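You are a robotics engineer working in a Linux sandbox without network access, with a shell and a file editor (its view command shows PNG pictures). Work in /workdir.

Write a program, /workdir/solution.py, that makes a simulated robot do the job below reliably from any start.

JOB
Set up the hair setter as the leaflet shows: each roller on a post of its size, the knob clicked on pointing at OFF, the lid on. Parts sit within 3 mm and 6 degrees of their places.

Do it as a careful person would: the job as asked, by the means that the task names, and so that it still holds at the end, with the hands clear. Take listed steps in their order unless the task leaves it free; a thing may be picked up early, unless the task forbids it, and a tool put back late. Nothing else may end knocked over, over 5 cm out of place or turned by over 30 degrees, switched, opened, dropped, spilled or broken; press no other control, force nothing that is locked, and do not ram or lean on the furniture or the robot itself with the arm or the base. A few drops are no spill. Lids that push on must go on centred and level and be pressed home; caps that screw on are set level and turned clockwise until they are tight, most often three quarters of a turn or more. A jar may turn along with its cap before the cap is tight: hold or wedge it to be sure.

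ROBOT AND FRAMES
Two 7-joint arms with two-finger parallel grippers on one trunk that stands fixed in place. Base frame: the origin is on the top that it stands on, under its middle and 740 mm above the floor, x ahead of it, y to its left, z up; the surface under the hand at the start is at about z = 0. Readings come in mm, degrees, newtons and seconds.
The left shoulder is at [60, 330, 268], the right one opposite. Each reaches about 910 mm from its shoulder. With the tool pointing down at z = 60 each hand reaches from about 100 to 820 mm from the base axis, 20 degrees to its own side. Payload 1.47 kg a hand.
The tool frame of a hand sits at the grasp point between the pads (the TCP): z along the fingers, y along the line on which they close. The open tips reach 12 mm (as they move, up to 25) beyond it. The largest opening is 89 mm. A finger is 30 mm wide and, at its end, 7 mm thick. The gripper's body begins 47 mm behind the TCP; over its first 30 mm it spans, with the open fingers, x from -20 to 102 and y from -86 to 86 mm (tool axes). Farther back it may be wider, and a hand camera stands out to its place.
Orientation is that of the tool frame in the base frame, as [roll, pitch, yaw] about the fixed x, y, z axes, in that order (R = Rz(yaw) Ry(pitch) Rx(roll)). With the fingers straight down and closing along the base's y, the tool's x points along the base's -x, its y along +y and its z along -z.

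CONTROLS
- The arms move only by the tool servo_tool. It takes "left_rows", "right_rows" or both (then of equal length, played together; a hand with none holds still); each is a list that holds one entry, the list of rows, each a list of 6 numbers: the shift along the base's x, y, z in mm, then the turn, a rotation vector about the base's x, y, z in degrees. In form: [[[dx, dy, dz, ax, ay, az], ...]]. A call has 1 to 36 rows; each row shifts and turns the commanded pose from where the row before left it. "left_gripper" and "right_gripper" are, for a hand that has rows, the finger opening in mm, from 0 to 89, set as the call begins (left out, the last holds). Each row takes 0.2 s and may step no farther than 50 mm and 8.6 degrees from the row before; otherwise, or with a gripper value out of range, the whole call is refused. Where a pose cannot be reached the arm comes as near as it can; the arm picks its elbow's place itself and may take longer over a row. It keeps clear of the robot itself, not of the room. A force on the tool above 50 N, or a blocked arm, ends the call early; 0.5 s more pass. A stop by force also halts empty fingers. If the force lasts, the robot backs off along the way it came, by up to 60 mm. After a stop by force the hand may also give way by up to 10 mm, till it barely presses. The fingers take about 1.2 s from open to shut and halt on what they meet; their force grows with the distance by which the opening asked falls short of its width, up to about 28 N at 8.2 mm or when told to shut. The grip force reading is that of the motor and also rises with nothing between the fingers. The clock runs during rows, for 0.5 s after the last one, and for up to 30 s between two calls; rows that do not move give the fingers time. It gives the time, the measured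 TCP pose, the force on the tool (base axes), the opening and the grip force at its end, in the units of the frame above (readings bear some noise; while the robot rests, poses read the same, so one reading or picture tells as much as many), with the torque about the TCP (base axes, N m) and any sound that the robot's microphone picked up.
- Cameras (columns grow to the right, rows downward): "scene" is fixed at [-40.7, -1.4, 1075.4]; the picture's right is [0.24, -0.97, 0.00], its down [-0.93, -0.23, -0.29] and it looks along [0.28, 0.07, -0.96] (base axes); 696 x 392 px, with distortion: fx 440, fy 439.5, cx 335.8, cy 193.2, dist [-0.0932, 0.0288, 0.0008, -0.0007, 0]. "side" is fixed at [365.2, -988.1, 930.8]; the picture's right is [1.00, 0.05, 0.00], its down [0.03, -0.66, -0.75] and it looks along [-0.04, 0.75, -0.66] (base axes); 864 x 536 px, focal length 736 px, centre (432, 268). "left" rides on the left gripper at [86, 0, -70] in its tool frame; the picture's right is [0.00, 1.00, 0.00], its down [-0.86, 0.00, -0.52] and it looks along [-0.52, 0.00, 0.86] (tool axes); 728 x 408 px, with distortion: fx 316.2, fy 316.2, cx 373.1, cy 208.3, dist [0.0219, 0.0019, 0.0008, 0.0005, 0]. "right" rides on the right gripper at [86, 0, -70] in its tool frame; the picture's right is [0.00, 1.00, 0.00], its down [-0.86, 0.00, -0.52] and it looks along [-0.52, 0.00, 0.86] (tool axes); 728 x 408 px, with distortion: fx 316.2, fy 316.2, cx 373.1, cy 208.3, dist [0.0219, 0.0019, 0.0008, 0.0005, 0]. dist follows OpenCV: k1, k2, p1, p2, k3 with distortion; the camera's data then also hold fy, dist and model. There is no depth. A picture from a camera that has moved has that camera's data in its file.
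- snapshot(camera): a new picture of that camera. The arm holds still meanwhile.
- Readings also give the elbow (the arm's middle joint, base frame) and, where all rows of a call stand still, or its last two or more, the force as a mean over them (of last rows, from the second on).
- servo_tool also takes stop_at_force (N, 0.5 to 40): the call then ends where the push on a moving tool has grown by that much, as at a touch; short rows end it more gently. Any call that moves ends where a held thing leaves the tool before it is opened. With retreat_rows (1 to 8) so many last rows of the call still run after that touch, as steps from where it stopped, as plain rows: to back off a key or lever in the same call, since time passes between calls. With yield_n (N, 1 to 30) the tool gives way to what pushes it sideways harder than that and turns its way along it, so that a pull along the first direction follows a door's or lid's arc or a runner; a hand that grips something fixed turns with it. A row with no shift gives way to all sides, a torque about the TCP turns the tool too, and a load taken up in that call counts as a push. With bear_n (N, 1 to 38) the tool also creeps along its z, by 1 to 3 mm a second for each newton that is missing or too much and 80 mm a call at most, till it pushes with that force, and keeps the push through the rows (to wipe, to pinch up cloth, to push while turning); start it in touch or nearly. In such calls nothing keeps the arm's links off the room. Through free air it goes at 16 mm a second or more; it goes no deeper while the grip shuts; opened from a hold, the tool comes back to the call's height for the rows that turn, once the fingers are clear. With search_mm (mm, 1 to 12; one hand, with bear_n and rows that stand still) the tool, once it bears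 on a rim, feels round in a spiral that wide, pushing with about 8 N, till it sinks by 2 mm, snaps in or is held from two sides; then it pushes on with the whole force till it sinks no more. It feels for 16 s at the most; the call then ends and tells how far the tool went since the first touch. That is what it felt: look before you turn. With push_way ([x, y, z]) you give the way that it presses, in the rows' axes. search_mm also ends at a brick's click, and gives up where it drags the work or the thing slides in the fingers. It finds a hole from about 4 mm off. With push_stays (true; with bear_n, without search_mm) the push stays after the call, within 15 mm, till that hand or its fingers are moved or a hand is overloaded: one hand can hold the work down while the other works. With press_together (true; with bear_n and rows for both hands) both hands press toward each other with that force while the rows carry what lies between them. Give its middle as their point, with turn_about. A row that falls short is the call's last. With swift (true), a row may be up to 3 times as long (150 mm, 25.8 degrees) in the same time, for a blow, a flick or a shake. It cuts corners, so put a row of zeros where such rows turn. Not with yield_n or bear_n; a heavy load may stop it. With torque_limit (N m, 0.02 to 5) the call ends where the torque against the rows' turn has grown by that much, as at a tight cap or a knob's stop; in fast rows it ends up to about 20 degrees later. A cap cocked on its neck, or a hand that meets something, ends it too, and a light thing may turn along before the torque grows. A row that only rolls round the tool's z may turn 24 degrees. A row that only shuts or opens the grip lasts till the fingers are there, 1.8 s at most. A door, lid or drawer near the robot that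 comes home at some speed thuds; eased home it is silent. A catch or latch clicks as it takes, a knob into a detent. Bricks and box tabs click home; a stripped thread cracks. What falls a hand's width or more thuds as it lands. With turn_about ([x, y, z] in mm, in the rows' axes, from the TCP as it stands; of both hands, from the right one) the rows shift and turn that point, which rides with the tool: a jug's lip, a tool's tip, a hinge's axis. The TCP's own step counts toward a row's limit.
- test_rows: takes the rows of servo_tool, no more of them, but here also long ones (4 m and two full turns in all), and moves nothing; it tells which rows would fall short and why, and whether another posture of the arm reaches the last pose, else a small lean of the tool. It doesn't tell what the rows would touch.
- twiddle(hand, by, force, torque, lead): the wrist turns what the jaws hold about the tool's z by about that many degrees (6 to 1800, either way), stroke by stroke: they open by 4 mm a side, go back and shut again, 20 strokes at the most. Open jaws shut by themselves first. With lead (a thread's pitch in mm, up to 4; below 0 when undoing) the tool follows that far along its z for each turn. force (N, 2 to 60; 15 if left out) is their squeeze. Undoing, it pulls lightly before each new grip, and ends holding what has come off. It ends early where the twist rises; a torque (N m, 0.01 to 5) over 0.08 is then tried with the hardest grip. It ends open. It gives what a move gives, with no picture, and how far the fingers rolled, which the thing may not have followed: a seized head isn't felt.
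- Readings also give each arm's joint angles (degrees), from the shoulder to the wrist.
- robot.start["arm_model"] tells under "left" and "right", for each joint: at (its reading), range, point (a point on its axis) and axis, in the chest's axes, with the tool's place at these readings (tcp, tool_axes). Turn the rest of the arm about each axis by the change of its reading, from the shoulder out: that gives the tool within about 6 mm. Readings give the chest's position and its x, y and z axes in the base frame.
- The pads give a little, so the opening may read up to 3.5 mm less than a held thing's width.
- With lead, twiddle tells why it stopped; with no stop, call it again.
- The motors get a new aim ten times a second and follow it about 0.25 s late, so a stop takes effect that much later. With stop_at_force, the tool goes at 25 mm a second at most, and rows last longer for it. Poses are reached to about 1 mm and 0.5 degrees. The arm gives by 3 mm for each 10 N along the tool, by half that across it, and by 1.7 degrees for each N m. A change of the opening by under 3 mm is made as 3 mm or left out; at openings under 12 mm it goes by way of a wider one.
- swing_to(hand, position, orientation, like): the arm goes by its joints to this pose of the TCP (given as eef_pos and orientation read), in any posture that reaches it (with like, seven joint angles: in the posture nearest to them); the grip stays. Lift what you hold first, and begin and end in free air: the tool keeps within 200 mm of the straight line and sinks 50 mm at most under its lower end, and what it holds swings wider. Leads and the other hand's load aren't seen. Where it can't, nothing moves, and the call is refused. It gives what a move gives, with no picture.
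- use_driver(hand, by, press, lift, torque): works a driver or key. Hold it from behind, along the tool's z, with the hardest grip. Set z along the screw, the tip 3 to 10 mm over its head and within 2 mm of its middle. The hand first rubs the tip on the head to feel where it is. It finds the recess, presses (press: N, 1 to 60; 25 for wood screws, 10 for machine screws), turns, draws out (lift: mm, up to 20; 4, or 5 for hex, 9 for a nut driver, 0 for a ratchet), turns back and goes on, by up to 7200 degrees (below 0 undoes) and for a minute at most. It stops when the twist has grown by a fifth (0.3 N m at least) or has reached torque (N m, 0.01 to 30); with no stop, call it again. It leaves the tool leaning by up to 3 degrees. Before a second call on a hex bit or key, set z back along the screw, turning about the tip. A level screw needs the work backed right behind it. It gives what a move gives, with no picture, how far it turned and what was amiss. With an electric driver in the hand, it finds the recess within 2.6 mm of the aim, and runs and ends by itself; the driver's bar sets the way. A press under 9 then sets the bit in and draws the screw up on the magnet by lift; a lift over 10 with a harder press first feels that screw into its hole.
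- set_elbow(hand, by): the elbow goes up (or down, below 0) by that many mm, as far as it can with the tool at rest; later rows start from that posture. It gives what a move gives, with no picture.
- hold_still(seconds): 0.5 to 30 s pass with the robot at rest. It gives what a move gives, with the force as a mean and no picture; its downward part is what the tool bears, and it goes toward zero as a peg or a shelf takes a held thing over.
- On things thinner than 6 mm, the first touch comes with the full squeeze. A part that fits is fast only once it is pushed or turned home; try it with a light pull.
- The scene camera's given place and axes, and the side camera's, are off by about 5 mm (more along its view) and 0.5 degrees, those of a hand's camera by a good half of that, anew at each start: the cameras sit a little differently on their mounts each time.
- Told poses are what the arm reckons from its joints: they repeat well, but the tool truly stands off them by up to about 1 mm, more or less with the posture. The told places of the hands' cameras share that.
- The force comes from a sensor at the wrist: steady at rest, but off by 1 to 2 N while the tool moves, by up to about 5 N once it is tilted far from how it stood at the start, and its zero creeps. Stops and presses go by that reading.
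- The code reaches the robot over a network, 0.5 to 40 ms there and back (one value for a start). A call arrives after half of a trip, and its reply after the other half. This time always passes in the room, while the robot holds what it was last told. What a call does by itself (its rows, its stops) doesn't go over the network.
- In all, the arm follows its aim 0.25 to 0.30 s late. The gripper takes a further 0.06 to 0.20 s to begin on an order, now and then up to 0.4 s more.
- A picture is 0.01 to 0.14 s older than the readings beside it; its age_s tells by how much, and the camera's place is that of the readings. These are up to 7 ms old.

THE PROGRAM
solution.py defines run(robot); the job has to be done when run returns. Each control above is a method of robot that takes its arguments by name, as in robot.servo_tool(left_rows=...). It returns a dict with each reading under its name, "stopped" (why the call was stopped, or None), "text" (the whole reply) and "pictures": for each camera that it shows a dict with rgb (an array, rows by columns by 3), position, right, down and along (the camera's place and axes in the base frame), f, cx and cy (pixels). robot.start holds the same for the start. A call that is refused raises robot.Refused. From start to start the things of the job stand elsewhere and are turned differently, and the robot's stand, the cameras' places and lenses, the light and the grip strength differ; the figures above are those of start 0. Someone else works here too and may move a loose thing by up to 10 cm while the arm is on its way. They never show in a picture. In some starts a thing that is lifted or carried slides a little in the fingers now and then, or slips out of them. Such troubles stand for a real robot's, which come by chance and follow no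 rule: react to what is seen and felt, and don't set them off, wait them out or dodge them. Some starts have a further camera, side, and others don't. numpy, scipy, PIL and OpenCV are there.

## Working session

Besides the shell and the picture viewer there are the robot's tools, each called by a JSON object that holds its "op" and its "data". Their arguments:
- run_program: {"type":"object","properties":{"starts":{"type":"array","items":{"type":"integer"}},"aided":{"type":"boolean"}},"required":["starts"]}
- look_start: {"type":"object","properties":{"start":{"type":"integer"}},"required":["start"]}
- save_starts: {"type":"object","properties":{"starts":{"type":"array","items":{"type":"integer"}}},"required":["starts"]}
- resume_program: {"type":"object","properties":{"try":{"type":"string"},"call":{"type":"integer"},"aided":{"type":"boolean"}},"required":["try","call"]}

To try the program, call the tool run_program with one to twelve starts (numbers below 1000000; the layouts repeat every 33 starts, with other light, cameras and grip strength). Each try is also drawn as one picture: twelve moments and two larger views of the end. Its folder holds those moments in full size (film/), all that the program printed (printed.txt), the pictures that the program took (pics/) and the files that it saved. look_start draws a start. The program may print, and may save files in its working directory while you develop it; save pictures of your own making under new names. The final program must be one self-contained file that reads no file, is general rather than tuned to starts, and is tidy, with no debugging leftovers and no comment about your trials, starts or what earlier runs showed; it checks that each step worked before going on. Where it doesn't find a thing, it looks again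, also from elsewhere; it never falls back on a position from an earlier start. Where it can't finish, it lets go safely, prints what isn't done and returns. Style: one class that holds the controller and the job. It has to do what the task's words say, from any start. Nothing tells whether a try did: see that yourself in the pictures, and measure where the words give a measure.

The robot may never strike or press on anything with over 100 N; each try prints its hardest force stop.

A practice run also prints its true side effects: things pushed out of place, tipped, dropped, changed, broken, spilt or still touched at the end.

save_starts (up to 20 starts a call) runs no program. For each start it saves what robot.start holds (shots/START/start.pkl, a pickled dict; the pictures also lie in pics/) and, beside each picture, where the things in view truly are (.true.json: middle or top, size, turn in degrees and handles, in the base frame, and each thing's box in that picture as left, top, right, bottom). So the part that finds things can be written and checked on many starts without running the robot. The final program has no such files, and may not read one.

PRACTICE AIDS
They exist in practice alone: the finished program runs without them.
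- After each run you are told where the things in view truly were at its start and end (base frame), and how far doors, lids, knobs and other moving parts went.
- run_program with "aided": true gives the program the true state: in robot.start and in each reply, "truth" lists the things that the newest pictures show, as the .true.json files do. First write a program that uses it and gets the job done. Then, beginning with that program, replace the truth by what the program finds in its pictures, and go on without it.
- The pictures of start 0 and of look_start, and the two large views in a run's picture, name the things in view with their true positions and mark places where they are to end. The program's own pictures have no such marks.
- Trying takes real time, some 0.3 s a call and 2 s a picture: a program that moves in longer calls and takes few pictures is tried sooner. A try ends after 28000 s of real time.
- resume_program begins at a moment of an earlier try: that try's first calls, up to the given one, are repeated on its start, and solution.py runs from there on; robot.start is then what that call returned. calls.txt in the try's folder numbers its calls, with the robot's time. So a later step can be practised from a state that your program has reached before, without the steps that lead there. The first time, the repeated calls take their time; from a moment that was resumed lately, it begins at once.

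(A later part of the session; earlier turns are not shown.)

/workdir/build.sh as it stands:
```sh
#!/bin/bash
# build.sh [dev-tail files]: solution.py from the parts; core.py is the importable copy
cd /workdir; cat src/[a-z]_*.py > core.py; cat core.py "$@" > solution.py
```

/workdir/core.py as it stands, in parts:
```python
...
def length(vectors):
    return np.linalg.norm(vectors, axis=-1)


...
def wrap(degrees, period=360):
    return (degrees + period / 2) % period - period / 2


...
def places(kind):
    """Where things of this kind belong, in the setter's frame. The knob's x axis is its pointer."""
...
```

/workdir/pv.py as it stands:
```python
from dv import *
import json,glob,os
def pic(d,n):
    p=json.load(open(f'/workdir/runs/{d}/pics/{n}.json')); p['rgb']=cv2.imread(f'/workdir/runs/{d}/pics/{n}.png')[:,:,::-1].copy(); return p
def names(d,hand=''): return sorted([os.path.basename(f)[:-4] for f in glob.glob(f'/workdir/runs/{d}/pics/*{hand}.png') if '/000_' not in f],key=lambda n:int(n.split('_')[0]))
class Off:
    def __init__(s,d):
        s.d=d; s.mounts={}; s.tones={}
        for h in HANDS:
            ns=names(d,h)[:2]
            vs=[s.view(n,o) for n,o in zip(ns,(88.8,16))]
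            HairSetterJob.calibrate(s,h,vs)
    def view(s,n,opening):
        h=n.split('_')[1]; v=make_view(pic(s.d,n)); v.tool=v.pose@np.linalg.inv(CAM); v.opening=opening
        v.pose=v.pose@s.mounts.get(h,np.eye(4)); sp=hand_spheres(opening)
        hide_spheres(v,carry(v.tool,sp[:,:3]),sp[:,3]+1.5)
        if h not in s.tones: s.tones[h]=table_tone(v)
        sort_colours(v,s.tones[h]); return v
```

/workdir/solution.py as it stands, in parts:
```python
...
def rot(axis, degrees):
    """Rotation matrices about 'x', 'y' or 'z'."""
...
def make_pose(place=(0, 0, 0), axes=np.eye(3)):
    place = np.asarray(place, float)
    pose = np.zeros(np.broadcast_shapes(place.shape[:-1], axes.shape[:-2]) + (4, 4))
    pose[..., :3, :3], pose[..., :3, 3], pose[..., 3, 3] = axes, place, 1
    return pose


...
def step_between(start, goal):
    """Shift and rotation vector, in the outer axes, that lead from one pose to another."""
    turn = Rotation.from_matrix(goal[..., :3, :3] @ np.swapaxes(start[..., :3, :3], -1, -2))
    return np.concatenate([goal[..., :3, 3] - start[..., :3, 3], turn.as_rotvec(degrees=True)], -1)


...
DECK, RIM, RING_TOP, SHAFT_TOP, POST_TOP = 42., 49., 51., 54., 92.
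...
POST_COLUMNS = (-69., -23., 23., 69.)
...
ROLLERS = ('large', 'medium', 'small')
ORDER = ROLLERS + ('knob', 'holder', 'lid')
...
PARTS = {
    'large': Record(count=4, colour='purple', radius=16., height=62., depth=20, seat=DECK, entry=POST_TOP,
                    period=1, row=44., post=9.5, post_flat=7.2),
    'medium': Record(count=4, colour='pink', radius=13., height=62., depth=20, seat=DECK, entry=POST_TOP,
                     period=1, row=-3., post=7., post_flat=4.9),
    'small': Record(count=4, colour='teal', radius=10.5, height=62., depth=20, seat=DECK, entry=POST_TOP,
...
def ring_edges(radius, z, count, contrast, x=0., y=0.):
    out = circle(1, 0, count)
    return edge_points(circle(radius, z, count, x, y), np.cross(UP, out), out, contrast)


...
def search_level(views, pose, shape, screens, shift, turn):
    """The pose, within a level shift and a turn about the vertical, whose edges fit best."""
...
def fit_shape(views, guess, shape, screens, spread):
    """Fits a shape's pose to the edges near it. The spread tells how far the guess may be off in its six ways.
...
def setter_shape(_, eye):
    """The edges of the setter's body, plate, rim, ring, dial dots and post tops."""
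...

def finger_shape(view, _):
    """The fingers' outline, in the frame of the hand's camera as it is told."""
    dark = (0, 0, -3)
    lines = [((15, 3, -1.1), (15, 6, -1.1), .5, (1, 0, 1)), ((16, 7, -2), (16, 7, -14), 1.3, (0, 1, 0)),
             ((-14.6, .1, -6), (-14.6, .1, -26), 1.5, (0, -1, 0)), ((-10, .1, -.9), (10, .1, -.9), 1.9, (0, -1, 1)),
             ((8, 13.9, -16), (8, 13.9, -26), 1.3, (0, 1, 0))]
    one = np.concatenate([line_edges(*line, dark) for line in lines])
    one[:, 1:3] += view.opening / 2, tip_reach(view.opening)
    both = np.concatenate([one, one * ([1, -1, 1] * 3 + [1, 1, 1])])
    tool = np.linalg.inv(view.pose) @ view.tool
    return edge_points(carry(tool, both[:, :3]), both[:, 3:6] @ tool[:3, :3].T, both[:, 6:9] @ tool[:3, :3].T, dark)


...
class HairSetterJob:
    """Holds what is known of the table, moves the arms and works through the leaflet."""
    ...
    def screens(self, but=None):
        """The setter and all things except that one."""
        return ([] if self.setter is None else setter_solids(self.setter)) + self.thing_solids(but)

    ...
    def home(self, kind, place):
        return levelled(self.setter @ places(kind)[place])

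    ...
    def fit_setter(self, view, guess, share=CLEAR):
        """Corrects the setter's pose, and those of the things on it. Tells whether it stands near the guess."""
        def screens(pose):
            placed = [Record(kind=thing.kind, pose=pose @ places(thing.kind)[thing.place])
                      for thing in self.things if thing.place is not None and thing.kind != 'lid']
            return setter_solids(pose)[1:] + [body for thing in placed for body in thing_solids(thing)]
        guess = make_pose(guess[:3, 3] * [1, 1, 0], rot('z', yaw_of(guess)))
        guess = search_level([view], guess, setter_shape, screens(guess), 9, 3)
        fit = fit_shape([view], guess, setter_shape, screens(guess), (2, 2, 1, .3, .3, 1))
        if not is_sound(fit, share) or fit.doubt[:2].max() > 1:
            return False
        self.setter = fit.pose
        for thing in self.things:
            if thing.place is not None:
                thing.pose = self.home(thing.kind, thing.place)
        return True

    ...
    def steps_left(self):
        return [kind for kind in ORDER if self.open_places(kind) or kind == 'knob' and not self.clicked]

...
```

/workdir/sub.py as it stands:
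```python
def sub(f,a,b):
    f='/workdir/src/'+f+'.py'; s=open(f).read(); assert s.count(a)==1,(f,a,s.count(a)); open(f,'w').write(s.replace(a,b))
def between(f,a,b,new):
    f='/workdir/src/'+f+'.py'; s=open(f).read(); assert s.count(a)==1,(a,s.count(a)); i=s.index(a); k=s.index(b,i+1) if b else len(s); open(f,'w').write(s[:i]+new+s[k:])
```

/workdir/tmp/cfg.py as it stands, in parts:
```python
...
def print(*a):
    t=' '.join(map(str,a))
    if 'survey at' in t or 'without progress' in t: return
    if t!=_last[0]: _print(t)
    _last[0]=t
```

```bash
cd /workdir && cp solution.py tmp/solution_run024.py && python3 - <<'EOF'
from sub import *
sub('d_fit','''def finger_shape(view, _):''','''def filled_setter_shape(view, eye):
    """Adds the dots on the rollers' tops, which show well through the lid."""
    dots = [ring_edges(3, DECK + PARTS[kind].height + .3, 16, (0, 0, 4), column, PARTS[kind].row)
            for kind, column in product(ROLLERS, POST_COLUMNS)]
    return np.concatenate([setter_shape(view, eye), *dots])


def finger_shape(view, _):''')
sub('f_job','''        guess = search_level([view], guess, setter_shape, screens(guess), 9, 3)
        fit = fit_shape([view], guess, setter_shape, screens(guess), (2, 2, 1, .3, .3, 1))
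''','''        shape = setter_shape if set(self.steps_left()) - {'lid'} else filled_setter_shape
        guess = search_level([view], guess, shape, screens(guess), 9, 3)
        fit = fit_shape([view], guess, shape, screens(guess), (2, 2, 1, .3, .3, 1))
''')
EOF
./build.sh; awk 'length>120' solution.py; cat > tmp/g12.py <<'EOF'
import sys; sys.path.insert(0,'/workdir')
from pv import *
import re
last=[]
old=core.is_sound
def spy(fit,*a): last.append(fit); return old(fit,*a)
core.is_sound=spy
def job(x,y,a):
    j=HairSetterJob.__new__(HairSetterJob); j.clicked=True
    j.setter=make_pose([x,y,0],rot('z',a))@make_pose([-36,0,0])
    j.things=[Record(kind=k,pose=j.home(k,p),place=p) for k in ORDER[:5] for p in range(PARTS[k].count)]
    return j
def show(d,b,ns,op):
    o=Off(d); j=job(*b); T=j.setter; s=d[4:]
    for n in ns:
        j.fit_setter(o.view(n,op),T); f=last[-1]; s+=f' | {f.share:.2f} {f.doubt[:2].max():.2f} {step_between(T,f.pose)[:2].round(1)}'
    print(s)
show('023_start201',(288,63,-87),['389_left','395_right','405_left'],16)
show('023_start226',(355,-111,-6),['385_left','390_right'],16)
show('024_start271',(328,-167,-62),['373_left','388_left'],16)
for n,b in {264:(342,-48,-91),266:(336,-215,-85),269:(359,243,-166),272:(301,-109,5),274:(343,-287,-106),275:(336,-122,-92),277:(355,-101,84),279:(245,2,79),281:(313,-25,-1),282:(308,-101,-96),283:(312,-262,-68)}.items():
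    d=f'024_start{n}'; show(d,b,names(d)[-3:],30)
EOF
OMP_NUM_THREADS=1 python3 tmp/g12.py;  OMP_NUM_THREADS=1 python3 fake.py 3 | cut -c1-200
```

```text
start201 | 0.71 0.32 [ 0.9 -5.4] | 0.74 0.46 [ 2.9 -2.7] | 0.69 0.32 [ 0.9 -5.5]
start226 | 0.86 0.44 [-1.7 -1.5] | 0.87 0.26 [-0.4 -0.2]
start271 | 0.87 0.51 [-1.  -1.7] | 0.89 0.51 [-1.1 -1.5]
start264 | 0.88 0.13 [0.9 0.1] | 0.89 0.10 [0.6 0. ] | 0.87 0.13 [0.9 0.2]
start266 | 0.82 0.13 [-0.3  0. ] | 0.73 0.11 [-0.4  0. ] | 0.80 0.13 [-0.1  0.4]
start269 | 0.86 0.15 [-1.4  0.9] | 0.78 0.13 [-1.2  1.2] | 0.86 0.14 [-1.5  0.9]
start272 | 0.88 0.14 [-0.7  2.1] | 0.80 0.12 [-0.8  1.7] | 0.83 0.15 [-1.   2.2]
start274 | 0.90 0.11 [-1.3 -0.2] | 0.76 0.11 [-1.4 -0.4] | 0.86 0.12 [-0.9 -0.1]
start275 | 0.95 0.11 [-0.3  0. ] | 0.79 0.10 [-0.3 -0.2] | 0.92 0.11 [-0.1 -0.1]
start277 | 0.79 0.14 [-0.2  0.6] | 0.75 0.12 [-0.3  0.8] | 0.83 0.14 [-0.4  0.7]
start279 | 0.91 0.14 [-1.  -0.7] | 0.78 0.12 [-1.2 -0.8] | 0.86 0.15 [-0.8 -0.6]
start281 | 0.90 0.13 [ 0.7 -0.5] | 0.82 0.11 [ 0.6 -0.6] | 0.88 0.13 [ 0.8 -0.6]
start282 | 0.97 0.11 [-0.5 -1.9] | 0.89 0.09 [-0.8 -1.7] | 0.95 0.11 [-0.6 -1.9]
start283 | 0.91 0.12 [-1.6 -1.2] | 0.85 0.10 [-1.5 -0.8] | 0.91 0.12 [-2.  -1.1]
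3 cpu 28 swings 48 88s l l r l30 l l l15 l30 l l r l r r l l 
```

{"op": "run_program", "data": {"starts": [300,304,318,320,321,322,323,324,325,326,327,328]}}

```text
start 300: the program ran to its end; ended at 460 s after 336 calls; force stops 0; side effects: none; picture: runs/025_start300/film.png
truly, at the start (base frame, mm): hair setter base middle [288.0, 63.0, 46.0], turned -87.0 degrees; large roller middle [438.0, 258.0, 31.0], turned 137.0 degrees; large roller middle [423.0, 502.0, 31.0], turned 51.0 degrees; large roller middle [216.0, 305.0, 31.0], turned -118.0 degrees; large roller middle [127.0, 433.0, 31.0], turned -53.0 degrees; medium roller middle [122.0, 249.0, 31.0], turned 101.0 degrees; medium roller middle [342.0, 253.0, 31.0], turned -53.0 degrees; medium roller middle [382.0, 371.0, 31.0], turned 102.0 degrees; medium roller middle [247.0, 364.0, 31.0], turned -81.0 degrees; small roller middle [241.0, 242.0, 31.0], turned -114.0 degrees; small roller middle [401.0, 326.0, 31.0], turned 122.0 degrees; small roller middle [308.0, 315.0, 31.0], turned 1.0 degrees; small roller middle [469.0, 125.0, 31.0], turned -49.0 degrees; clip holder middle [213.0, -176.0, 21.0], turned 68.0 degrees; setter lid middle [438.0, -196.0, 48.0], turned -82.0 degrees; heat knob middle [348.0, -388.0, 9.0], turned 126.0 degrees
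truly, at the end (base frame, mm): hair setter base middle [288.0, 63.0, 46.0], turned -87.0 degrees; large roller middle [327.0, 170.0, 73.0], turned 126.0 degrees; large roller middle [335.0, 32.0, 73.0], turned -6.0 degrees; large roller middle [329.0, 124.0, 73.0], turned -100.0 degrees; large roller middle [332.0, 78.0, 73.0], turned 176.0 degrees; medium roller middle [282.0, 122.0, 73.0], turned 44.0 degrees; medium roller middle [279.0, 167.0, 73.0], turned -65.0 degrees; medium roller middle [285.0, 75.0, 73.0], turned 60.0 degrees; medium roller middle [288.0, 30.0, 73.0], turned 116.0 degrees; small roller middle [237.0, 165.0, 73.0], turned -141.0 degrees; small roller middle [240.0, 119.0, 73.0], turned 111.0 degrees; small roller middle [245.0, 27.0, 73.0], turned -101.0 degrees; small roller middle [243.0, 73.0, 73.0], turned -105.0 degrees; clip holder middle [334.0, -39.0, 63.0], turned -87.0 degrees; setter lid middle [287.0, 98.0, 90.0], turned -87.0 degrees; heat knob middle [254.0, -42.0, 52.0], turned -85.0 degrees

start 304: the program ran to its end; ended at 493 s after 350 calls; force stops 0; side effects: none; picture: runs/025_start304/film.png
truly, at the start (base frame, mm): hair setter base middle [328.0, -167.0, 46.0], turned -62.0 degrees; large roller middle [425.0, 67.0, 31.0], turned 152.0 degrees; large roller middle [446.0, 253.0, 31.0], turned 93.0 degrees; large roller middle [70.0, 74.0, 31.0], turned 108.0 degrees; large roller middle [238.0, 308.0, 31.0], turned -125.0 degrees; medium roller middle [129.0, 163.0, 31.0], turned 115.0 degrees; medium roller middle [256.0, 47.0, 31.0], turned -71.0 degrees; medium roller middle [358.0, 129.0, 31.0], turned 138.0 degrees; medium roller middle [190.0, 133.0, 31.0], turned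 55.0 degrees; small roller middle [199.0, 28.0, 31.0], turned 123.0 degrees; small roller middle [457.0, 207.0, 31.0], turned -87.0 degrees; small roller middle [140.0, -8.0, 31.0], turned 168.0 degrees; small roller middle [359.0, 50.0, 31.0], turned -93.0 degrees; clip holder middle [89.0, -211.0, 21.0], turned 57.0 degrees; setter lid middle [387.0, -498.0, 48.0], turned 114.0 degrees; heat knob middle [240.0, -429.0, 9.0], turned -42.0 degrees
truly, at the end (base frame, mm): hair setter base middle [328.0, -167.0, 46.0], turned -62.0 degrees; large roller middle [317.0, -53.0, 73.0], turned 162.0 degrees; large roller middle [360.0, -135.0, 73.0], turned 46.0 degrees; large roller middle [382.0, -175.0, 73.0], turned 1.0 degrees; large roller middle [339.0, -94.0, 73.0], turned 173.0 degrees; medium roller middle [341.0, -197.0, 73.0], turned 129.0 degrees; medium roller middle [276.0, -75.0, 73.0], turned -73.0 degrees; medium roller middle [298.0, -116.0, 73.0], turned 77.0 degrees; medium roller middle [319.0, -157.0, 73.0], turned 38.0 degrees; small roller middle [238.0, -95.0, 73.0], turned 91.0 degrees; small roller middle [304.0, -218.0, 73.0], turned -178.0 degrees; small roller middle [259.0, -136.0, 73.0], turned 155.0 degrees; small roller middle [282.0, -177.0, 73.0], turned -125.0 degrees; clip holder middle [411.0, -239.0, 63.0], turned -60.0 degrees; setter lid middle [312.0, -136.0, 90.0], turned 118.0 degrees; heat knob middle [341.0, -277.0, 52.0], turned -61.0 degrees
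Looking again: a large roller is not where it was.

start 318: the program ran to its end; ended at 441 s after 337 calls; force stops 0; side effects: none; picture: runs/025_start318/film.png
truly, at the start (base frame, mm): hair setter base middle [331.0, 297.0, 46.0], turned -173.0 degrees; large roller middle [432.0, 442.0, 31.0], turned -16.0 degrees; large roller middle [381.0, 685.0, 31.0], turned 91.0 degrees; large roller middle [231.0, 542.0, 31.0], turned -87.0 degrees; large roller middle [116.0, 613.0, 31.0], turned -97.0 degrees; medium roller middle [102.0, 482.0, 31.0], turned 172.0 degrees; medium roller middle [217.0, 444.0, 31.0], turned -105.0 degrees; medium roller middle [240.0, 642.0, 31.0], turned -77.0 degrees; medium roller middle [304.0, 684.0, 31.0], turned 19.0 degrees; small roller middle [187.0, 526.0, 31.0], turned -96.0 degrees; small roller middle [307.0, 593.0, 31.0], turned 45.0 degrees; small roller middle [345.0, 534.0, 31.0], turned -14.0 degrees; small roller middle [358.0, 465.0, 31.0], turned 114.0 degrees; clip holder middle [173.0, -152.0, 21.0], turned -110.0 degrees; setter lid middle [374.0, 49.0, 48.0], turned -4.0 degrees; heat knob middle [133.0, 32.0, 9.0], turned -48.0 degrees
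truly, at the end (base frame, mm): hair setter base middle [331.0, 297.0, 46.0], turned -173.0 degrees; large roller middle [441.0, 265.0, 73.0], turned -54.0 degrees; large roller middle [396.0, 260.0, 73.0], turned 22.0 degrees; large roller middle [350.0, 254.0, 73.0], turned -125.0 degrees; large roller middle [304.0, 249.0, 73.0], turned 178.0 degrees; medium roller middle [299.0, 296.0, 73.0], turned 164.0 degrees; medium roller middle [390.0, 306.0, 73.0], turned -98.0 degrees; medium roller middle [344.0, 302.0, 73.0], turned -145.0 degrees; medium roller middle [435.0, 312.0, 73.0], turned 12.0 degrees; small roller middle [293.0, 338.0, 73.0], turned -133.0 degrees; small roller middle [385.0, 348.0, 73.0], turned -24.0 degrees; small roller middle [339.0, 342.0, 73.0], turned -37.0 degrees; small roller middle [430.0, 354.0, 73.0], turned 105.0 degrees; clip holder middle [234.0, 246.0, 63.0], turned -174.0 degrees; setter lid middle [368.0, 301.0, 90.0], turned 7.0 degrees; heat knob middle [224.0, 325.0, 52.0], turned -174.0 degrees

start 320: the program ran to its end; ended at 449 s after 331 calls; force stops 0; side effects: none; picture: runs/025_start320/film.png
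truly, at the start (base frame, mm): hair setter base middle [280.0, -33.0, 46.0], turned 26.0 degrees; large roller middle [521.0, 261.0, 31.0], turned 95.0 degrees; large roller middle [556.0, 322.0, 31.0], turned -12.0 degrees; large roller middle [121.0, 226.0, 31.0], turned 172.0 degrees; large roller middle [255.0, 384.0, 31.0], turned -83.0 degrees; medium roller middle [247.0, 274.0, 31.0], turned -101.0 degrees; medium roller middle [316.0, 160.0, 31.0], turned -126.0 degrees; medium roller middle [304.0, 287.0, 31.0], turned -102.0 degrees; medium roller middle [377.0, 488.0, 31.0], turned -131.0 degrees; small roller middle [254.0, 173.0, 31.0], turned -63.0 degrees; small roller middle [439.0, 316.0, 31.0], turned -12.0 degrees; small roller middle [341.0, 233.0, 31.0], turned 125.0 degrees; small roller middle [396.0, 168.0, 31.0], turned 80.0 degrees; clip holder middle [163.0, -460.0, 21.0], turned 127.0 degrees; setter lid middle [377.0, -370.0, 48.0], turned -117.0 degrees; heat knob middle [199.0, -258.0, 9.0], turned -46.0 degrees
truly, at the end (base frame, mm): hair setter base middle [280.0, -33.0, 46.0], turned 26.0 degrees; large roller middle [249.0, 1.0, 73.0], turned 33.0 degrees; large roller middle [291.0, 21.0, 73.0], turned -90.0 degrees; large roller middle [167.0, -39.0, 73.0], turned 93.0 degrees; large roller middle [208.0, -19.0, 73.0], turned -73.0 degrees; medium roller middle [270.0, -41.0, 73.0], turned -121.0 degrees; medium roller middle [312.0, -21.0, 73.0], turned -160.0 degrees; medium roller middle [187.0, -81.0, 73.0], turned -108.0 degrees; medium roller middle [228.0, -61.0, 73.0], turned 165.0 degrees; small roller middle [329.0, -59.0, 73.0], turned -68.0 degrees; small roller middle [205.0, -119.0, 73.0], turned -137.0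 degrees; small roller middle [288.0, -80.0, 73.0], turned 61.0 degrees; small roller middle [247.0, -99.0, 73.0], turned 90.0 degrees; clip holder middle [356.0, 48.0, 63.0], turned 23.0 degrees; setter lid middle [247.0, -48.0, 90.0], turned 26.0 degrees; heat knob middle [390.0, -24.0, 52.0], turned 25.0 degrees

start 321: the program ran to its end; ended at 491 s after 360 calls; force stops 0; side effects: none; picture: runs/025_start321/film.png
truly, at the start (base frame, mm): hair setter base middle [330.0, -146.0, 46.0], turned -85.0 degrees; large roller middle [363.0, 160.0, 31.0], turned -174.0 degrees; large roller middle [421.0, 295.0, 31.0], turned -122.0 degrees; large roller middle [220.0, 89.0, 31.0], turned 90.0 degrees; large roller middle [90.0, 191.0, 31.0], turned -116.0 degrees; medium roller middle [172.0, 57.0, 31.0], turned -129.0 degrees; medium roller middle [386.0, 58.0, 31.0], turned 51.0 degrees; medium roller middle [261.0, 149.0, 31.0], turned -103.0 degrees; medium roller middle [357.0, 221.0, 31.0], turned -102.0 degrees; small roller middle [166.0, -6.0, 31.0], turned 55.0 degrees; small roller middle [308.0, 182.0, 31.0], turned 172.0 degrees; small roller middle [280.0, 85.0, 31.0], turned 118.0 degrees; small roller middle [457.0, 55.0, 31.0], turned 14.0 degrees; clip holder middle [298.0, -373.0, 21.0], turned 107.0 degrees; setter lid middle [455.0, -424.0, 48.0], turned -172.0 degrees; heat knob middle [196.0, -321.0, 9.0], turned 102.0 degrees
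truly, at the end (base frame, mm): hair setter base middle [330.0, -146.0, 46.0], turned -85.0 degrees; large roller middle [369.0, -83.0, 73.0], turned -170.0 degrees; large roller middle [373.0, -128.0, 73.0], turned 168.0 degrees; large roller middle [364.0, -37.0, 73.0], turned 57.0 degrees; large roller middle [377.0, -174.0, 73.0], turned -157.0 degrees; medium roller middle [321.0, -87.0, 73.0], turned 176.0 degrees; medium roller middle [317.0, -41.0, 73.0], turned 72.0 degrees; medium roller middle [326.0, -133.0, 73.0], turned -141.0 degrees; medium roller middle [330.0, -178.0, 73.0], turned 173.0 degrees; small roller middle [284.0, -136.0, 73.0], turned 31.0 degrees; small roller middle [288.0, -182.0, 73.0], turned -168.0 degrees; small roller middle [276.0, -45.0, 73.0], turned 94.0 degrees; small roller middle [279.0, -91.0, 73.0], turned 20.0 degrees; clip holder middle [380.0, -244.0, 63.0], turned -83.0 degrees; setter lid middle [328.0, -109.0, 90.0], turned -85.0 degrees; heat knob middle [300.0, -252.0, 52.0], turned -85.0 degrees
Looking again: a large roller is not where it was.

start 322: the program ran to its end; ended at 494 s after 358 calls; force stops 0; side effects: none; picture: runs/025_start322/film.png
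truly, at the start (base frame, mm): hair setter base middle [221.0, 38.0, 46.0], turned 83.0 degrees; large roller middle [409.0, 239.0, 31.0], turned -81.0 degrees; large roller middle [550.0, 383.0, 31.0], turned -69.0 degrees; large roller middle [282.0, 319.0, 31.0], turned -130.0 degrees; large roller middle [256.0, 434.0, 31.0], turned 37.0 degrees; medium roller middle [195.0, 409.0, 31.0], turned -62.0 degrees; medium roller middle [265.0, 237.0, 31.0], turned -70.0 degrees; medium roller middle [463.0, 392.0, 31.0], turned -119.0 degrees; medium roller middle [359.0, 457.0, 31.0], turned -2.0 degrees; small roller middle [212.0, 230.0, 31.0], turned 30.0 degrees; small roller middle [420.0, 308.0, 31.0], turned -158.0 degrees; small roller middle [352.0, 244.0, 31.0], turned -38.0 degrees; small roller middle [393.0, 45.0, 31.0], turned 17.0 degrees; clip holder middle [383.0, -35.0, 21.0], turned -140.0 degrees; setter lid middle [345.0, -348.0, 48.0], turned 23.0 degrees; heat knob middle [179.0, -281.0, 9.0], turned 6.0 degrees
truly, at the end (base frame, mm): hair setter base middle [221.0, 38.0, 46.0], turned 83.0 degrees; large roller middle [182.0, 76.0, 73.0], turned -89.0 degrees; large roller middle [164.0, -61.0, 73.0], turned 164.0 degrees; large roller middle [176.0, 31.0, 73.0], turned -136.0 degrees; large roller middle [170.0, -15.0, 73.0], turned -60.0 degrees; medium roller middle [222.0, 24.0, 73.0], turned -54.0 degrees; medium roller middle [217.0, -21.0, 73.0], turned -63.0 degrees; medium roller middle [228.0, 70.0, 73.0], turned 174.0 degrees; medium roller middle [210.0, -67.0, 73.0], turned -175.0 degrees; small roller middle [258.0, -26.0, 73.0], turned -22.0 degrees; small roller middle [269.0, 65.0, 73.0], turned 134.0 degrees;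 small roller middle [252.0, -73.0, 73.0], turned -104.0 degrees; small roller middle [263.0, 19.0, 73.0], turned -5.0 degrees; clip holder middle [195.0, 146.0, 63.0], turned 86.0 degrees; setter lid middle [217.0, 2.0, 90.0], turned 83.0 degrees; heat knob middle [273.0, 135.0, 52.0], turned 84.0 degrees

start 323: the program ran to its end; ended at 871 s after 567 calls; force stops 0; side effects: none; picture: runs/025_start323/film.png
truly, at the start (base frame, mm): hair setter base middle [288.0, -16.0, 46.0], turned -29.0 degrees; large roller middle [434.0, 160.0, 31.0], turned 117.0 degrees; large roller middle [454.0, 383.0, 31.0], turned -56.0 degrees; large roller middle [200.0, 268.0, 31.0], turned -136.0 degrees; large roller middle [395.0, 455.0, 31.0], turned -167.0 degrees; medium roller middle [275.0, 278.0, 31.0], turned -152.0 degrees; medium roller middle [379.0, 209.0, 31.0], turned -2.0 degrees; medium roller middle [382.0, 380.0, 31.0], turned -32.0 degrees; medium roller middle [361.0, 310.0, 31.0], turned -31.0 degrees; small roller middle [140.0, 172.0, 31.0], turned 133.0 degrees; small roller middle [565.0, 255.0, 31.0], turned 24.0 degrees; small roller middle [457.0, 268.0, 31.0], turned -138.0 degrees; small roller middle [357.0, 138.0, 31.0], turned 1.0 degrees; clip holder middle [152.0, -187.0, 21.0], turned -167.0 degrees; setter lid middle [388.0, -419.0, 48.0], turned 65.0 degrees; heat knob middle [273.0, -248.0, 9.0], turned -50.0 degrees
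truly, at the end (base frame, mm): hair setter base middle [288.0, -16.0, 46.0], turned -29.0 degrees; large roller middle [339.0, 6.0, 73.0], turned 88.0 degrees; large roller middle [298.0, 30.0, 73.0], turned 162.0 degrees; large roller middle [218.0, 75.0, 73.0], turned 165.0 degrees; large roller middle [259.0, 52.0, 73.0], turned 133.0 degrees; medium roller middle [195.0, 33.0, 73.0], turned -106.0 degrees; medium roller middle [276.0, -12.0, 73.0], turned 42.0 degrees; medium roller middle [236.0, 10.0, 73.0], turned -46.0 degrees; medium roller middle [316.0, -34.0, 73.0], turned -102.0 degrees; small roller middle [215.0, -26.0, 73.0], turned 104.0 degrees; small roller middle [255.0, -48.0, 73.0], turned -67.0 degrees; small roller middle [175.0, -4.0, 73.0], turned 101.0 degrees; small roller middle [295.0, -71.0, 73.0], turned 31.0 degrees; clip holder middle [397.0, -30.0, 63.0], turned -29.0 degrees; setter lid middle [258.0, 3.0, 90.0], turned 151.0 degrees; heat knob middle [359.0, -101.0, 52.0], turned -30.0 degrees
Looking again: the large roller has left the fingers.
Looking again: a large roller is not where it was.
Looking again: the medium roller has left the fingers.
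Looking again: the medium roller has left the fingers.
Looking again: the lid has left the fingers.

start 324: the program ran to its end; ended at 513 s after 366 calls; force stops 0; side effects: none; picture: runs/025_start324/film.png
truly, at the start (base frame, mm): hair setter base middle [291.0, -25.0, 46.0], turned -2.0 degrees; large roller middle [392.0, 233.0, 31.0], turned -18.0 degrees; large roller middle [565.0, 332.0, 31.0], turned -88.0 degrees; large roller middle [91.0, 186.0, 31.0], turned 8.0 degrees; large roller middle [271.0, 456.0, 31.0], turned -166.0 degrees; medium roller middle [265.0, 160.0, 31.0], turned 158.0 degrees; medium roller middle [358.0, 115.0, 31.0], turned -101.0 degrees; medium roller middle [267.0, 235.0, 31.0], turned 3.0 degrees; medium roller middle [316.0, 369.0, 31.0], turned 131.0 degrees; small roller middle [176.0, 169.0, 31.0], turned -121.0 degrees; small roller middle [422.0, 323.0, 31.0], turned 9.0 degrees; small roller middle [405.0, 100.0, 31.0], turned 133.0 degrees; small roller middle [457.0, 103.0, 31.0], turned 116.0 degrees; clip holder middle [163.0, -264.0, 21.0], turned 99.0 degrees; setter lid middle [362.0, -345.0, 48.0], turned -94.0 degrees; heat knob middle [251.0, -180.0, 9.0], turned -172.0 degrees
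truly, at the end (base frame, mm): hair setter base middle [291.0, -25.0, 46.0], turned -2.0 degrees; large roller middle [326.0, 17.0, 73.0], turned -64.0 degrees; large roller middle [234.0, 21.0, 73.0], turned -150.0 degrees; large roller middle [187.0, 22.0, 73.0], turned 81.0 degrees; large roller middle [279.0, 19.0, 73.0], turned 178.0 degrees; medium roller middle [187.0, -25.0, 73.0], turned 112.0 degrees; medium roller middle [278.0, -27.0, 73.0], turned -164.0 degrees; medium roller middle [324.0, -29.0, 73.0], turned -59.0 degrees; medium roller middle [232.0, -26.0, 73.0], turned 100.0 degrees; small roller middle [231.0, -68.0, 73.0], turned 162.0 degrees; small roller middle [277.0, -69.0, 73.0], turned -52.0 degrees; small roller middle [323.0, -71.0, 73.0], turned 116.0 degrees; small roller middle [185.0, -67.0, 73.0], turned 83.0 degrees; clip holder middle [396.0, 12.0, 63.0], turned -1.0 degrees; setter lid middle [255.0, -23.0, 90.0], turned -2.0 degrees; heat knob middle [393.0, -68.0, 52.0], turned -2.0 degrees
Looking again: the clip holder has left the fingers.

start 325: the program ran to its end; ended at 419 s after 324 calls; force stops 0; side effects: none; picture: runs/025_start325/film.png
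truly, at the start (base frame, mm): hair setter base middle [355.0, -111.0, 46.0], turned -6.0 degrees; large roller middle [435.0, 126.0, 31.0], turned -81.0 degrees; large roller middle [236.0, 243.0, 31.0], turned 10.0 degrees; large roller middle [103.0, 19.0, 31.0], turned -133.0 degrees; large roller middle [217.0, 300.0, 31.0], turned 153.0 degrees; medium roller middle [94.0, 125.0, 31.0], turned 77.0 degrees; medium roller middle [305.0, 37.0, 31.0], turned 99.0 degrees; medium roller middle [253.0, 139.0, 31.0], turned -175.0 degrees; medium roller middle [283.0, 314.0, 31.0], turned -151.0 degrees; small roller middle [159.0, -3.0, 31.0], turned -8.0 degrees; small roller middle [372.0, 195.0, 31.0], turned -157.0 degrees; small roller middle [308.0, 151.0, 31.0], turned -95.0 degrees; small roller middle [353.0, 70.0, 31.0], turned -85.0 degrees; clip holder middle [115.0, -439.0, 21.0], turned 150.0 degrees; setter lid middle [343.0, -395.0, 48.0], turned 107.0 degrees; heat knob middle [356.0, -582.0, 9.0], turned -127.0 degrees
truly, at the end (base frame, mm): hair setter base middle [355.0, -111.0, 46.0], turned -6.0 degrees; large roller middle [392.0, -70.0, 73.0], turned -56.0 degrees; large roller middle [301.0, -62.0, 73.0], turned 36.0 degrees; large roller middle [255.0, -58.0, 73.0], turned -138.0 degrees; large roller middle [346.0, -66.0, 73.0], turned 42.0 degrees; medium roller middle [342.0, -113.0, 73.0], turned -4.0 degrees; medium roller middle [250.0, -104.0, 73.0], turned 127.0 degrees; medium roller middle [388.0, -118.0, 73.0], turned 132.0 degrees; medium roller middle [297.0, -109.0, 73.0], turned -127.0 degrees; small roller middle [247.0, -146.0, 73.0], turned 16.0 degrees; small roller middle [292.0, -151.0, 73.0], turned -133.0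 degrees; small roller middle [384.0, -159.0, 73.0], turned -160.0 degrees; small roller middle [338.0, -155.0, 73.0], turned -76.0 degrees; clip holder middle [462.0, -81.0, 63.0], turned 0.0 degrees; setter lid middle [319.0, -107.0, 90.0], turned 175.0 degrees; heat knob middle [454.0, -161.0, 52.0], turned -6.0 degrees

start 326: the program ran to its end; ended at 592 s after 421 calls; force stops 0; side effects: none; picture: runs/025_start326/film.png
truly, at the start (base frame, mm): hair setter base middle [249.0, -20.0, 46.0], turned 24.0 degrees; large roller middle [385.0, 151.0, 31.0], turned -107.0 degrees; large roller middle [490.0, 393.0, 31.0], turned 15.0 degrees; large roller middle [281.0, 312.0, 31.0], turned -7.0 degrees; large roller middle [324.0, 440.0, 31.0], turned 123.0 degrees; medium roller middle [426.0, 334.0, 31.0], turned -57.0 degrees; medium roller middle [441.0, 179.0, 31.0], turned -54.0 degrees; medium roller middle [376.0, 385.0, 31.0], turned -70.0 degrees; medium roller middle [371.0, 492.0, 31.0], turned -39.0 degrees; small roller middle [157.0, 230.0, 31.0], turned -136.0 degrees; small roller middle [381.0, 226.0, 31.0], turned 152.0 degrees; small roller middle [218.0, 160.0, 31.0], turned -86.0 degrees; small roller middle [415.0, 280.0, 31.0], turned -103.0 degrees; clip holder middle [72.0, -221.0, 21.0], turned -12.0 degrees; setter lid middle [341.0, -327.0, 48.0], turned 100.0 degrees; heat knob middle [171.0, -240.0, 9.0], turned 34.0 degrees
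truly, at the end (base frame, mm): hair setter base middle [249.0, -20.0, 46.0], turned 24.0 degrees; large roller middle [262.0, 34.0, 73.0], turned -157.0 degrees; large roller middle [219.0, 15.0, 73.0], turned -2.0 degrees; large roller middle [135.0, -21.0, 73.0], turned -103.0 degrees; large roller middle [177.0, -3.0, 73.0], turned -101.0 degrees; medium roller middle [154.0, -64.0, 73.0], turned -79.0 degrees; medium roller middle [238.0, -28.0, 73.0], turned -55.0 degrees; medium roller middle [280.0, -8.0, 73.0], turned -151.0 degrees; medium roller middle [196.0, -46.0, 73.0], turned -150.0 degrees; small roller middle [170.0, -103.0, 73.0], turned -36.0 degrees; small roller middle [297.0, -48.0, 73.0], turned 131.0 degrees; small roller middle [255.0, -66.0, 73.0], turned -47.0 degrees; small roller middle [213.0, -85.0, 73.0], turned -124.0 degrees; clip holder middle [326.0, 59.0, 63.0], turned 22.0 degrees; setter lid middle [215.0, -34.0, 90.0], turned -156.0 degrees; heat knob middle [359.0, -15.0, 52.0], turned 23.0 degrees
Looking again: the large roller has left the fingers.

start 327: the program ran to its end; ended at 501 s after 361 calls; force stops 0; side effects: none; picture: runs/025_start327/film.png
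truly, at the start (base frame, mm): hair setter base middle [388.0, -57.0, 46.0], turned 95.0 degrees; large roller middle [575.0, 251.0, 31.0], turned 56.0 degrees; large roller middle [462.0, 430.0, 31.0], turned 143.0 degrees; large roller middle [162.0, 168.0, 31.0], turned -128.0 degrees; large roller middle [417.0, 341.0, 31.0], turned -29.0 degrees; medium roller middle [414.0, 233.0, 31.0], turned -57.0 degrees; medium roller middle [327.0, 164.0, 31.0], turned 31.0 degrees; medium roller middle [332.0, 418.0, 31.0], turned 134.0 degrees; medium roller middle [259.0, 530.0, 31.0], turned -20.0 degrees; small roller middle [185.0, 216.0, 31.0], turned -101.0 degrees; small roller middle [401.0, 286.0, 31.0], turned -50.0 degrees; small roller middle [409.0, 131.0, 31.0], turned -106.0 degrees; small roller middle [479.0, 133.0, 31.0], turned 179.0 degrees; clip holder middle [103.0, -51.0, 21.0], turned 109.0 degrees; setter lid middle [525.0, -389.0, 48.0], turned -151.0 degrees; heat knob middle [350.0, -289.0, 9.0], turned -103.0 degrees
truly, at the end (base frame, mm): hair setter base middle [388.0, -57.0, 46.0], turned 95.0 degrees; large roller middle [345.0, -74.0, 73.0], turned -14.0 degrees; large roller middle [341.0, -28.0, 73.0], turned 133.0 degrees; large roller middle [353.0, -165.0, 73.0], turned 147.0 degrees; large roller middle [349.0, -120.0, 73.0], turned -56.0 degrees; medium roller middle [395.0, -116.0, 73.0], turned -82.0 degrees; medium roller middle [388.0, -23.0, 73.0], turned 21.0 degrees; medium roller middle [400.0, -161.0, 73.0], turned -11.0 degrees; medium roller middle [392.0, -69.0, 73.0], turned -28.0 degrees; small roller middle [442.0, -157.0, 73.0], turned -126.0 degrees; small roller middle [434.0, -66.0, 73.0], turned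 -60.0 degrees; small roller middle [438.0, -112.0, 73.0], turned -131.0 degrees; small roller middle [430.0, -20.0, 73.0], turned 139.0 degrees; clip holder middle [340.0, 43.0, 63.0], turned 98.0 degrees; setter lid middle [390.0, -92.0, 90.0], turned -85.0 degrees; heat knob middle [419.0, 49.0, 52.0], turned 94.0 degrees
Looking again: a large roller is not where it was.

start 328: the program ran to its end; ended at 451 s after 330 calls; force stops 0; side effects: none; picture: runs/025_start328/film.png
truly, at the start (base frame, mm): hair setter base middle [281.0, 55.0, 46.0], turned -37.0 degrees; large roller middle [434.0, 256.0, 31.0], turned -70.0 degrees; large roller middle [437.0, 359.0, 31.0], turned -102.0 degrees; large roller middle [192.0, 246.0, 31.0], turned -6.0 degrees; large roller middle [183.0, 385.0, 31.0], turned -93.0 degrees; medium roller middle [243.0, 312.0, 31.0], turned -145.0 degrees; medium roller middle [319.0, 235.0, 31.0], turned -94.0 degrees; medium roller middle [296.0, 394.0, 31.0], turned -151.0 degrees; medium roller middle [441.0, 453.0, 31.0], turned 150.0 degrees; small roller middle [256.0, 258.0, 31.0], turned -109.0 degrees; small roller middle [374.0, 447.0, 31.0], turned 108.0 degrees; small roller middle [382.0, 319.0, 31.0], turned -72.0 degrees; small roller middle [494.0, 127.0, 31.0], turned -151.0 degrees; clip holder middle [158.0, -192.0, 21.0], turned 158.0 degrees; setter lid middle [377.0, -387.0, 48.0], turned 35.0 degrees; heat knob middle [277.0, -157.0, 9.0], turned -125.0 degrees
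truly, at the end (base frame, mm): hair setter base middle [281.0, 55.0, 46.0], turned -37.0 degrees; large roller middle [297.0, 98.0, 73.0], turned -123.0 degrees; large roller middle [334.0, 70.0, 73.0], turned 175.0 degrees; large roller middle [224.0, 154.0, 73.0], turned -44.0 degrees; large roller middle [261.0, 126.0, 73.0], turned -130.0 degrees; medium roller middle [195.0, 116.0, 73.0], turned 88.0 degrees; medium roller middle [232.0, 88.0, 73.0], turned -132.0 degrees; medium roller middle [269.0, 61.0, 73.0], turned -174.0 degrees; medium roller middle [305.0, 33.0, 73.0], turned 126.0 degrees; small roller middle [170.0, 83.0, 73.0], turned -56.0 degrees; small roller middle [207.0, 55.0, 73.0], turned -34.0 degrees; small roller middle [243.0, 27.0, 73.0], turned -95.0 degrees; small roller middle [280.0, -1.0, 73.0], turned -174.0 degrees; clip holder middle [387.0, 24.0, 63.0], turned -37.0 degrees; setter lid middle [253.0, 78.0, 90.0], turned 142.0 degrees; heat knob middle [338.0, -39.0, 52.0], turned -37.0 degrees
```

View /workdir/runs/025_start323/film.png

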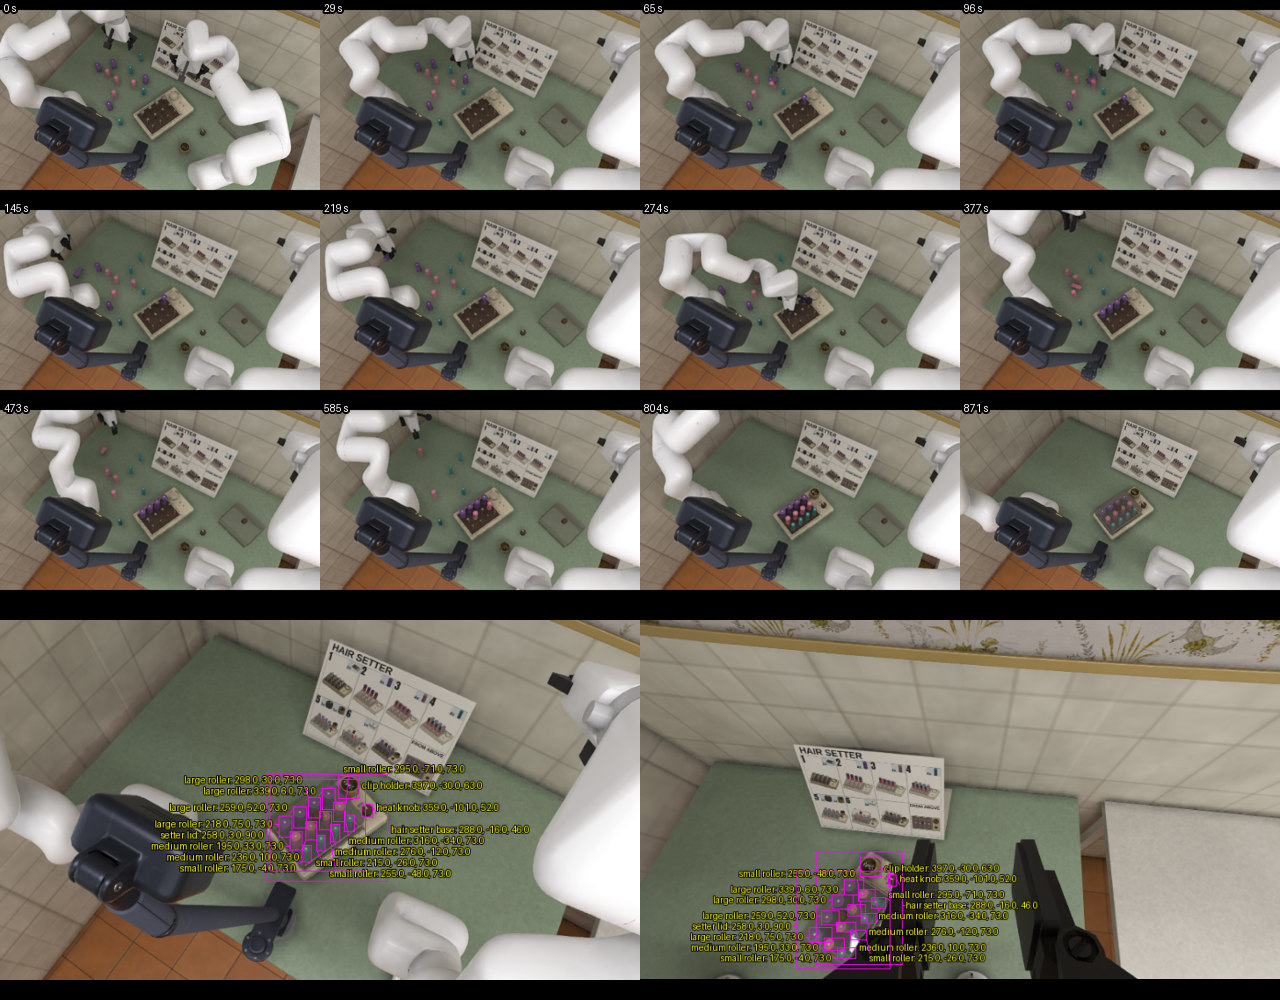

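```bash
cd /workdir && cat > tmp/g13.py <<'EOF'
import sys; sys.path.insert(0,'/workdir')
from core import *
E={300:((288,63,-87),(334,-39,-87),(287,98,-87),(254,-42,-85)),304:((328,-167,-62),(411,-239,-60),(312,-136,118),(341,-277,-61)),
318:((331,297,-173),(234,246,-174),(368,301,7),(224,325,-174)),320:((280,-33,26),(356,48,23),(247,-48,26),(390,-24,25)),
321:((330,-146,-85),(380,-244,-83),(328,-109,-85),(300,-252,-85)),322:((221,38,83),(195,146,86),(217,2,83),(273,135,84)),
323:((288,-16,-29),(397,-30,-29),(258,3,151),(359,-101,-30)),324:((291,-25,-2),(396,12,-1),(255,-23,-2),(393,-68,-2)),
325:((355,-111,-6),(462,-81,0),(319,-107,175),(454,-161,-6)),326:((249,-20,24),(326,59,22),(215,-34,-156),(359,-15,23)),
327:((388,-57,95),(340,43,98),(390,-92,-85),(419,49,94)),328:((281,55,-37),(387,24,-37),(253,78,142),(338,-39,-37))}
for n,(b,*r) in E.items():
    S=make_pose([*b[:2],0],rot('z',b[2]))@make_pose([-36,0,0]); s=str(n)
    for k,t in zip(('holder','lid','knob'),r): s+=f'  {k} {length((S@places(k)[0])[:2,3]-t[:2]):.1f}mm {wrap(t[2]-b[2],180):+.0f}deg'
    print(s)
EOF
python3 tmp/g13.py
```

```text
300  holder 1.4mm +0deg  lid 1.3mm +0deg  knob 0.6mm +2deg
304  holder 0.7mm +2deg  lid 1.2mm +0deg  knob 0.3mm +1deg
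318  holder 1.3mm -1deg  lid 1.3mm +0deg  knob 0.9mm -1deg
320  holder 1.0mm -3deg  lid 1.0mm +0deg  knob 0.2mm -1deg
321  holder 1.6mm +2deg  lid 1.6mm +0deg  knob 0.9mm +0deg
322  holder 1.5mm +3deg  lid 0.5mm +0deg  knob 0.4mm +1deg
323  holder 1.1mm +0deg  lid 2.1mm +0deg  knob 0.3mm -1deg
324  holder 0.9mm +1deg  lid 0.7mm +0deg  knob 0.7mm +0deg
325  holder 1.1mm +6deg  lid 0.3mm +1deg  knob 0.9mm +0deg
326  holder 1.0mm -2deg  lid 1.3mm +0deg  knob 0.5mm -1deg
327  holder 1.2mm +3deg  lid 1.4mm +0deg  knob 0.2mm -1deg
328  holder 1.0mm +0deg  lid 1.5mm -1deg  knob 1.2mm +0deg
```

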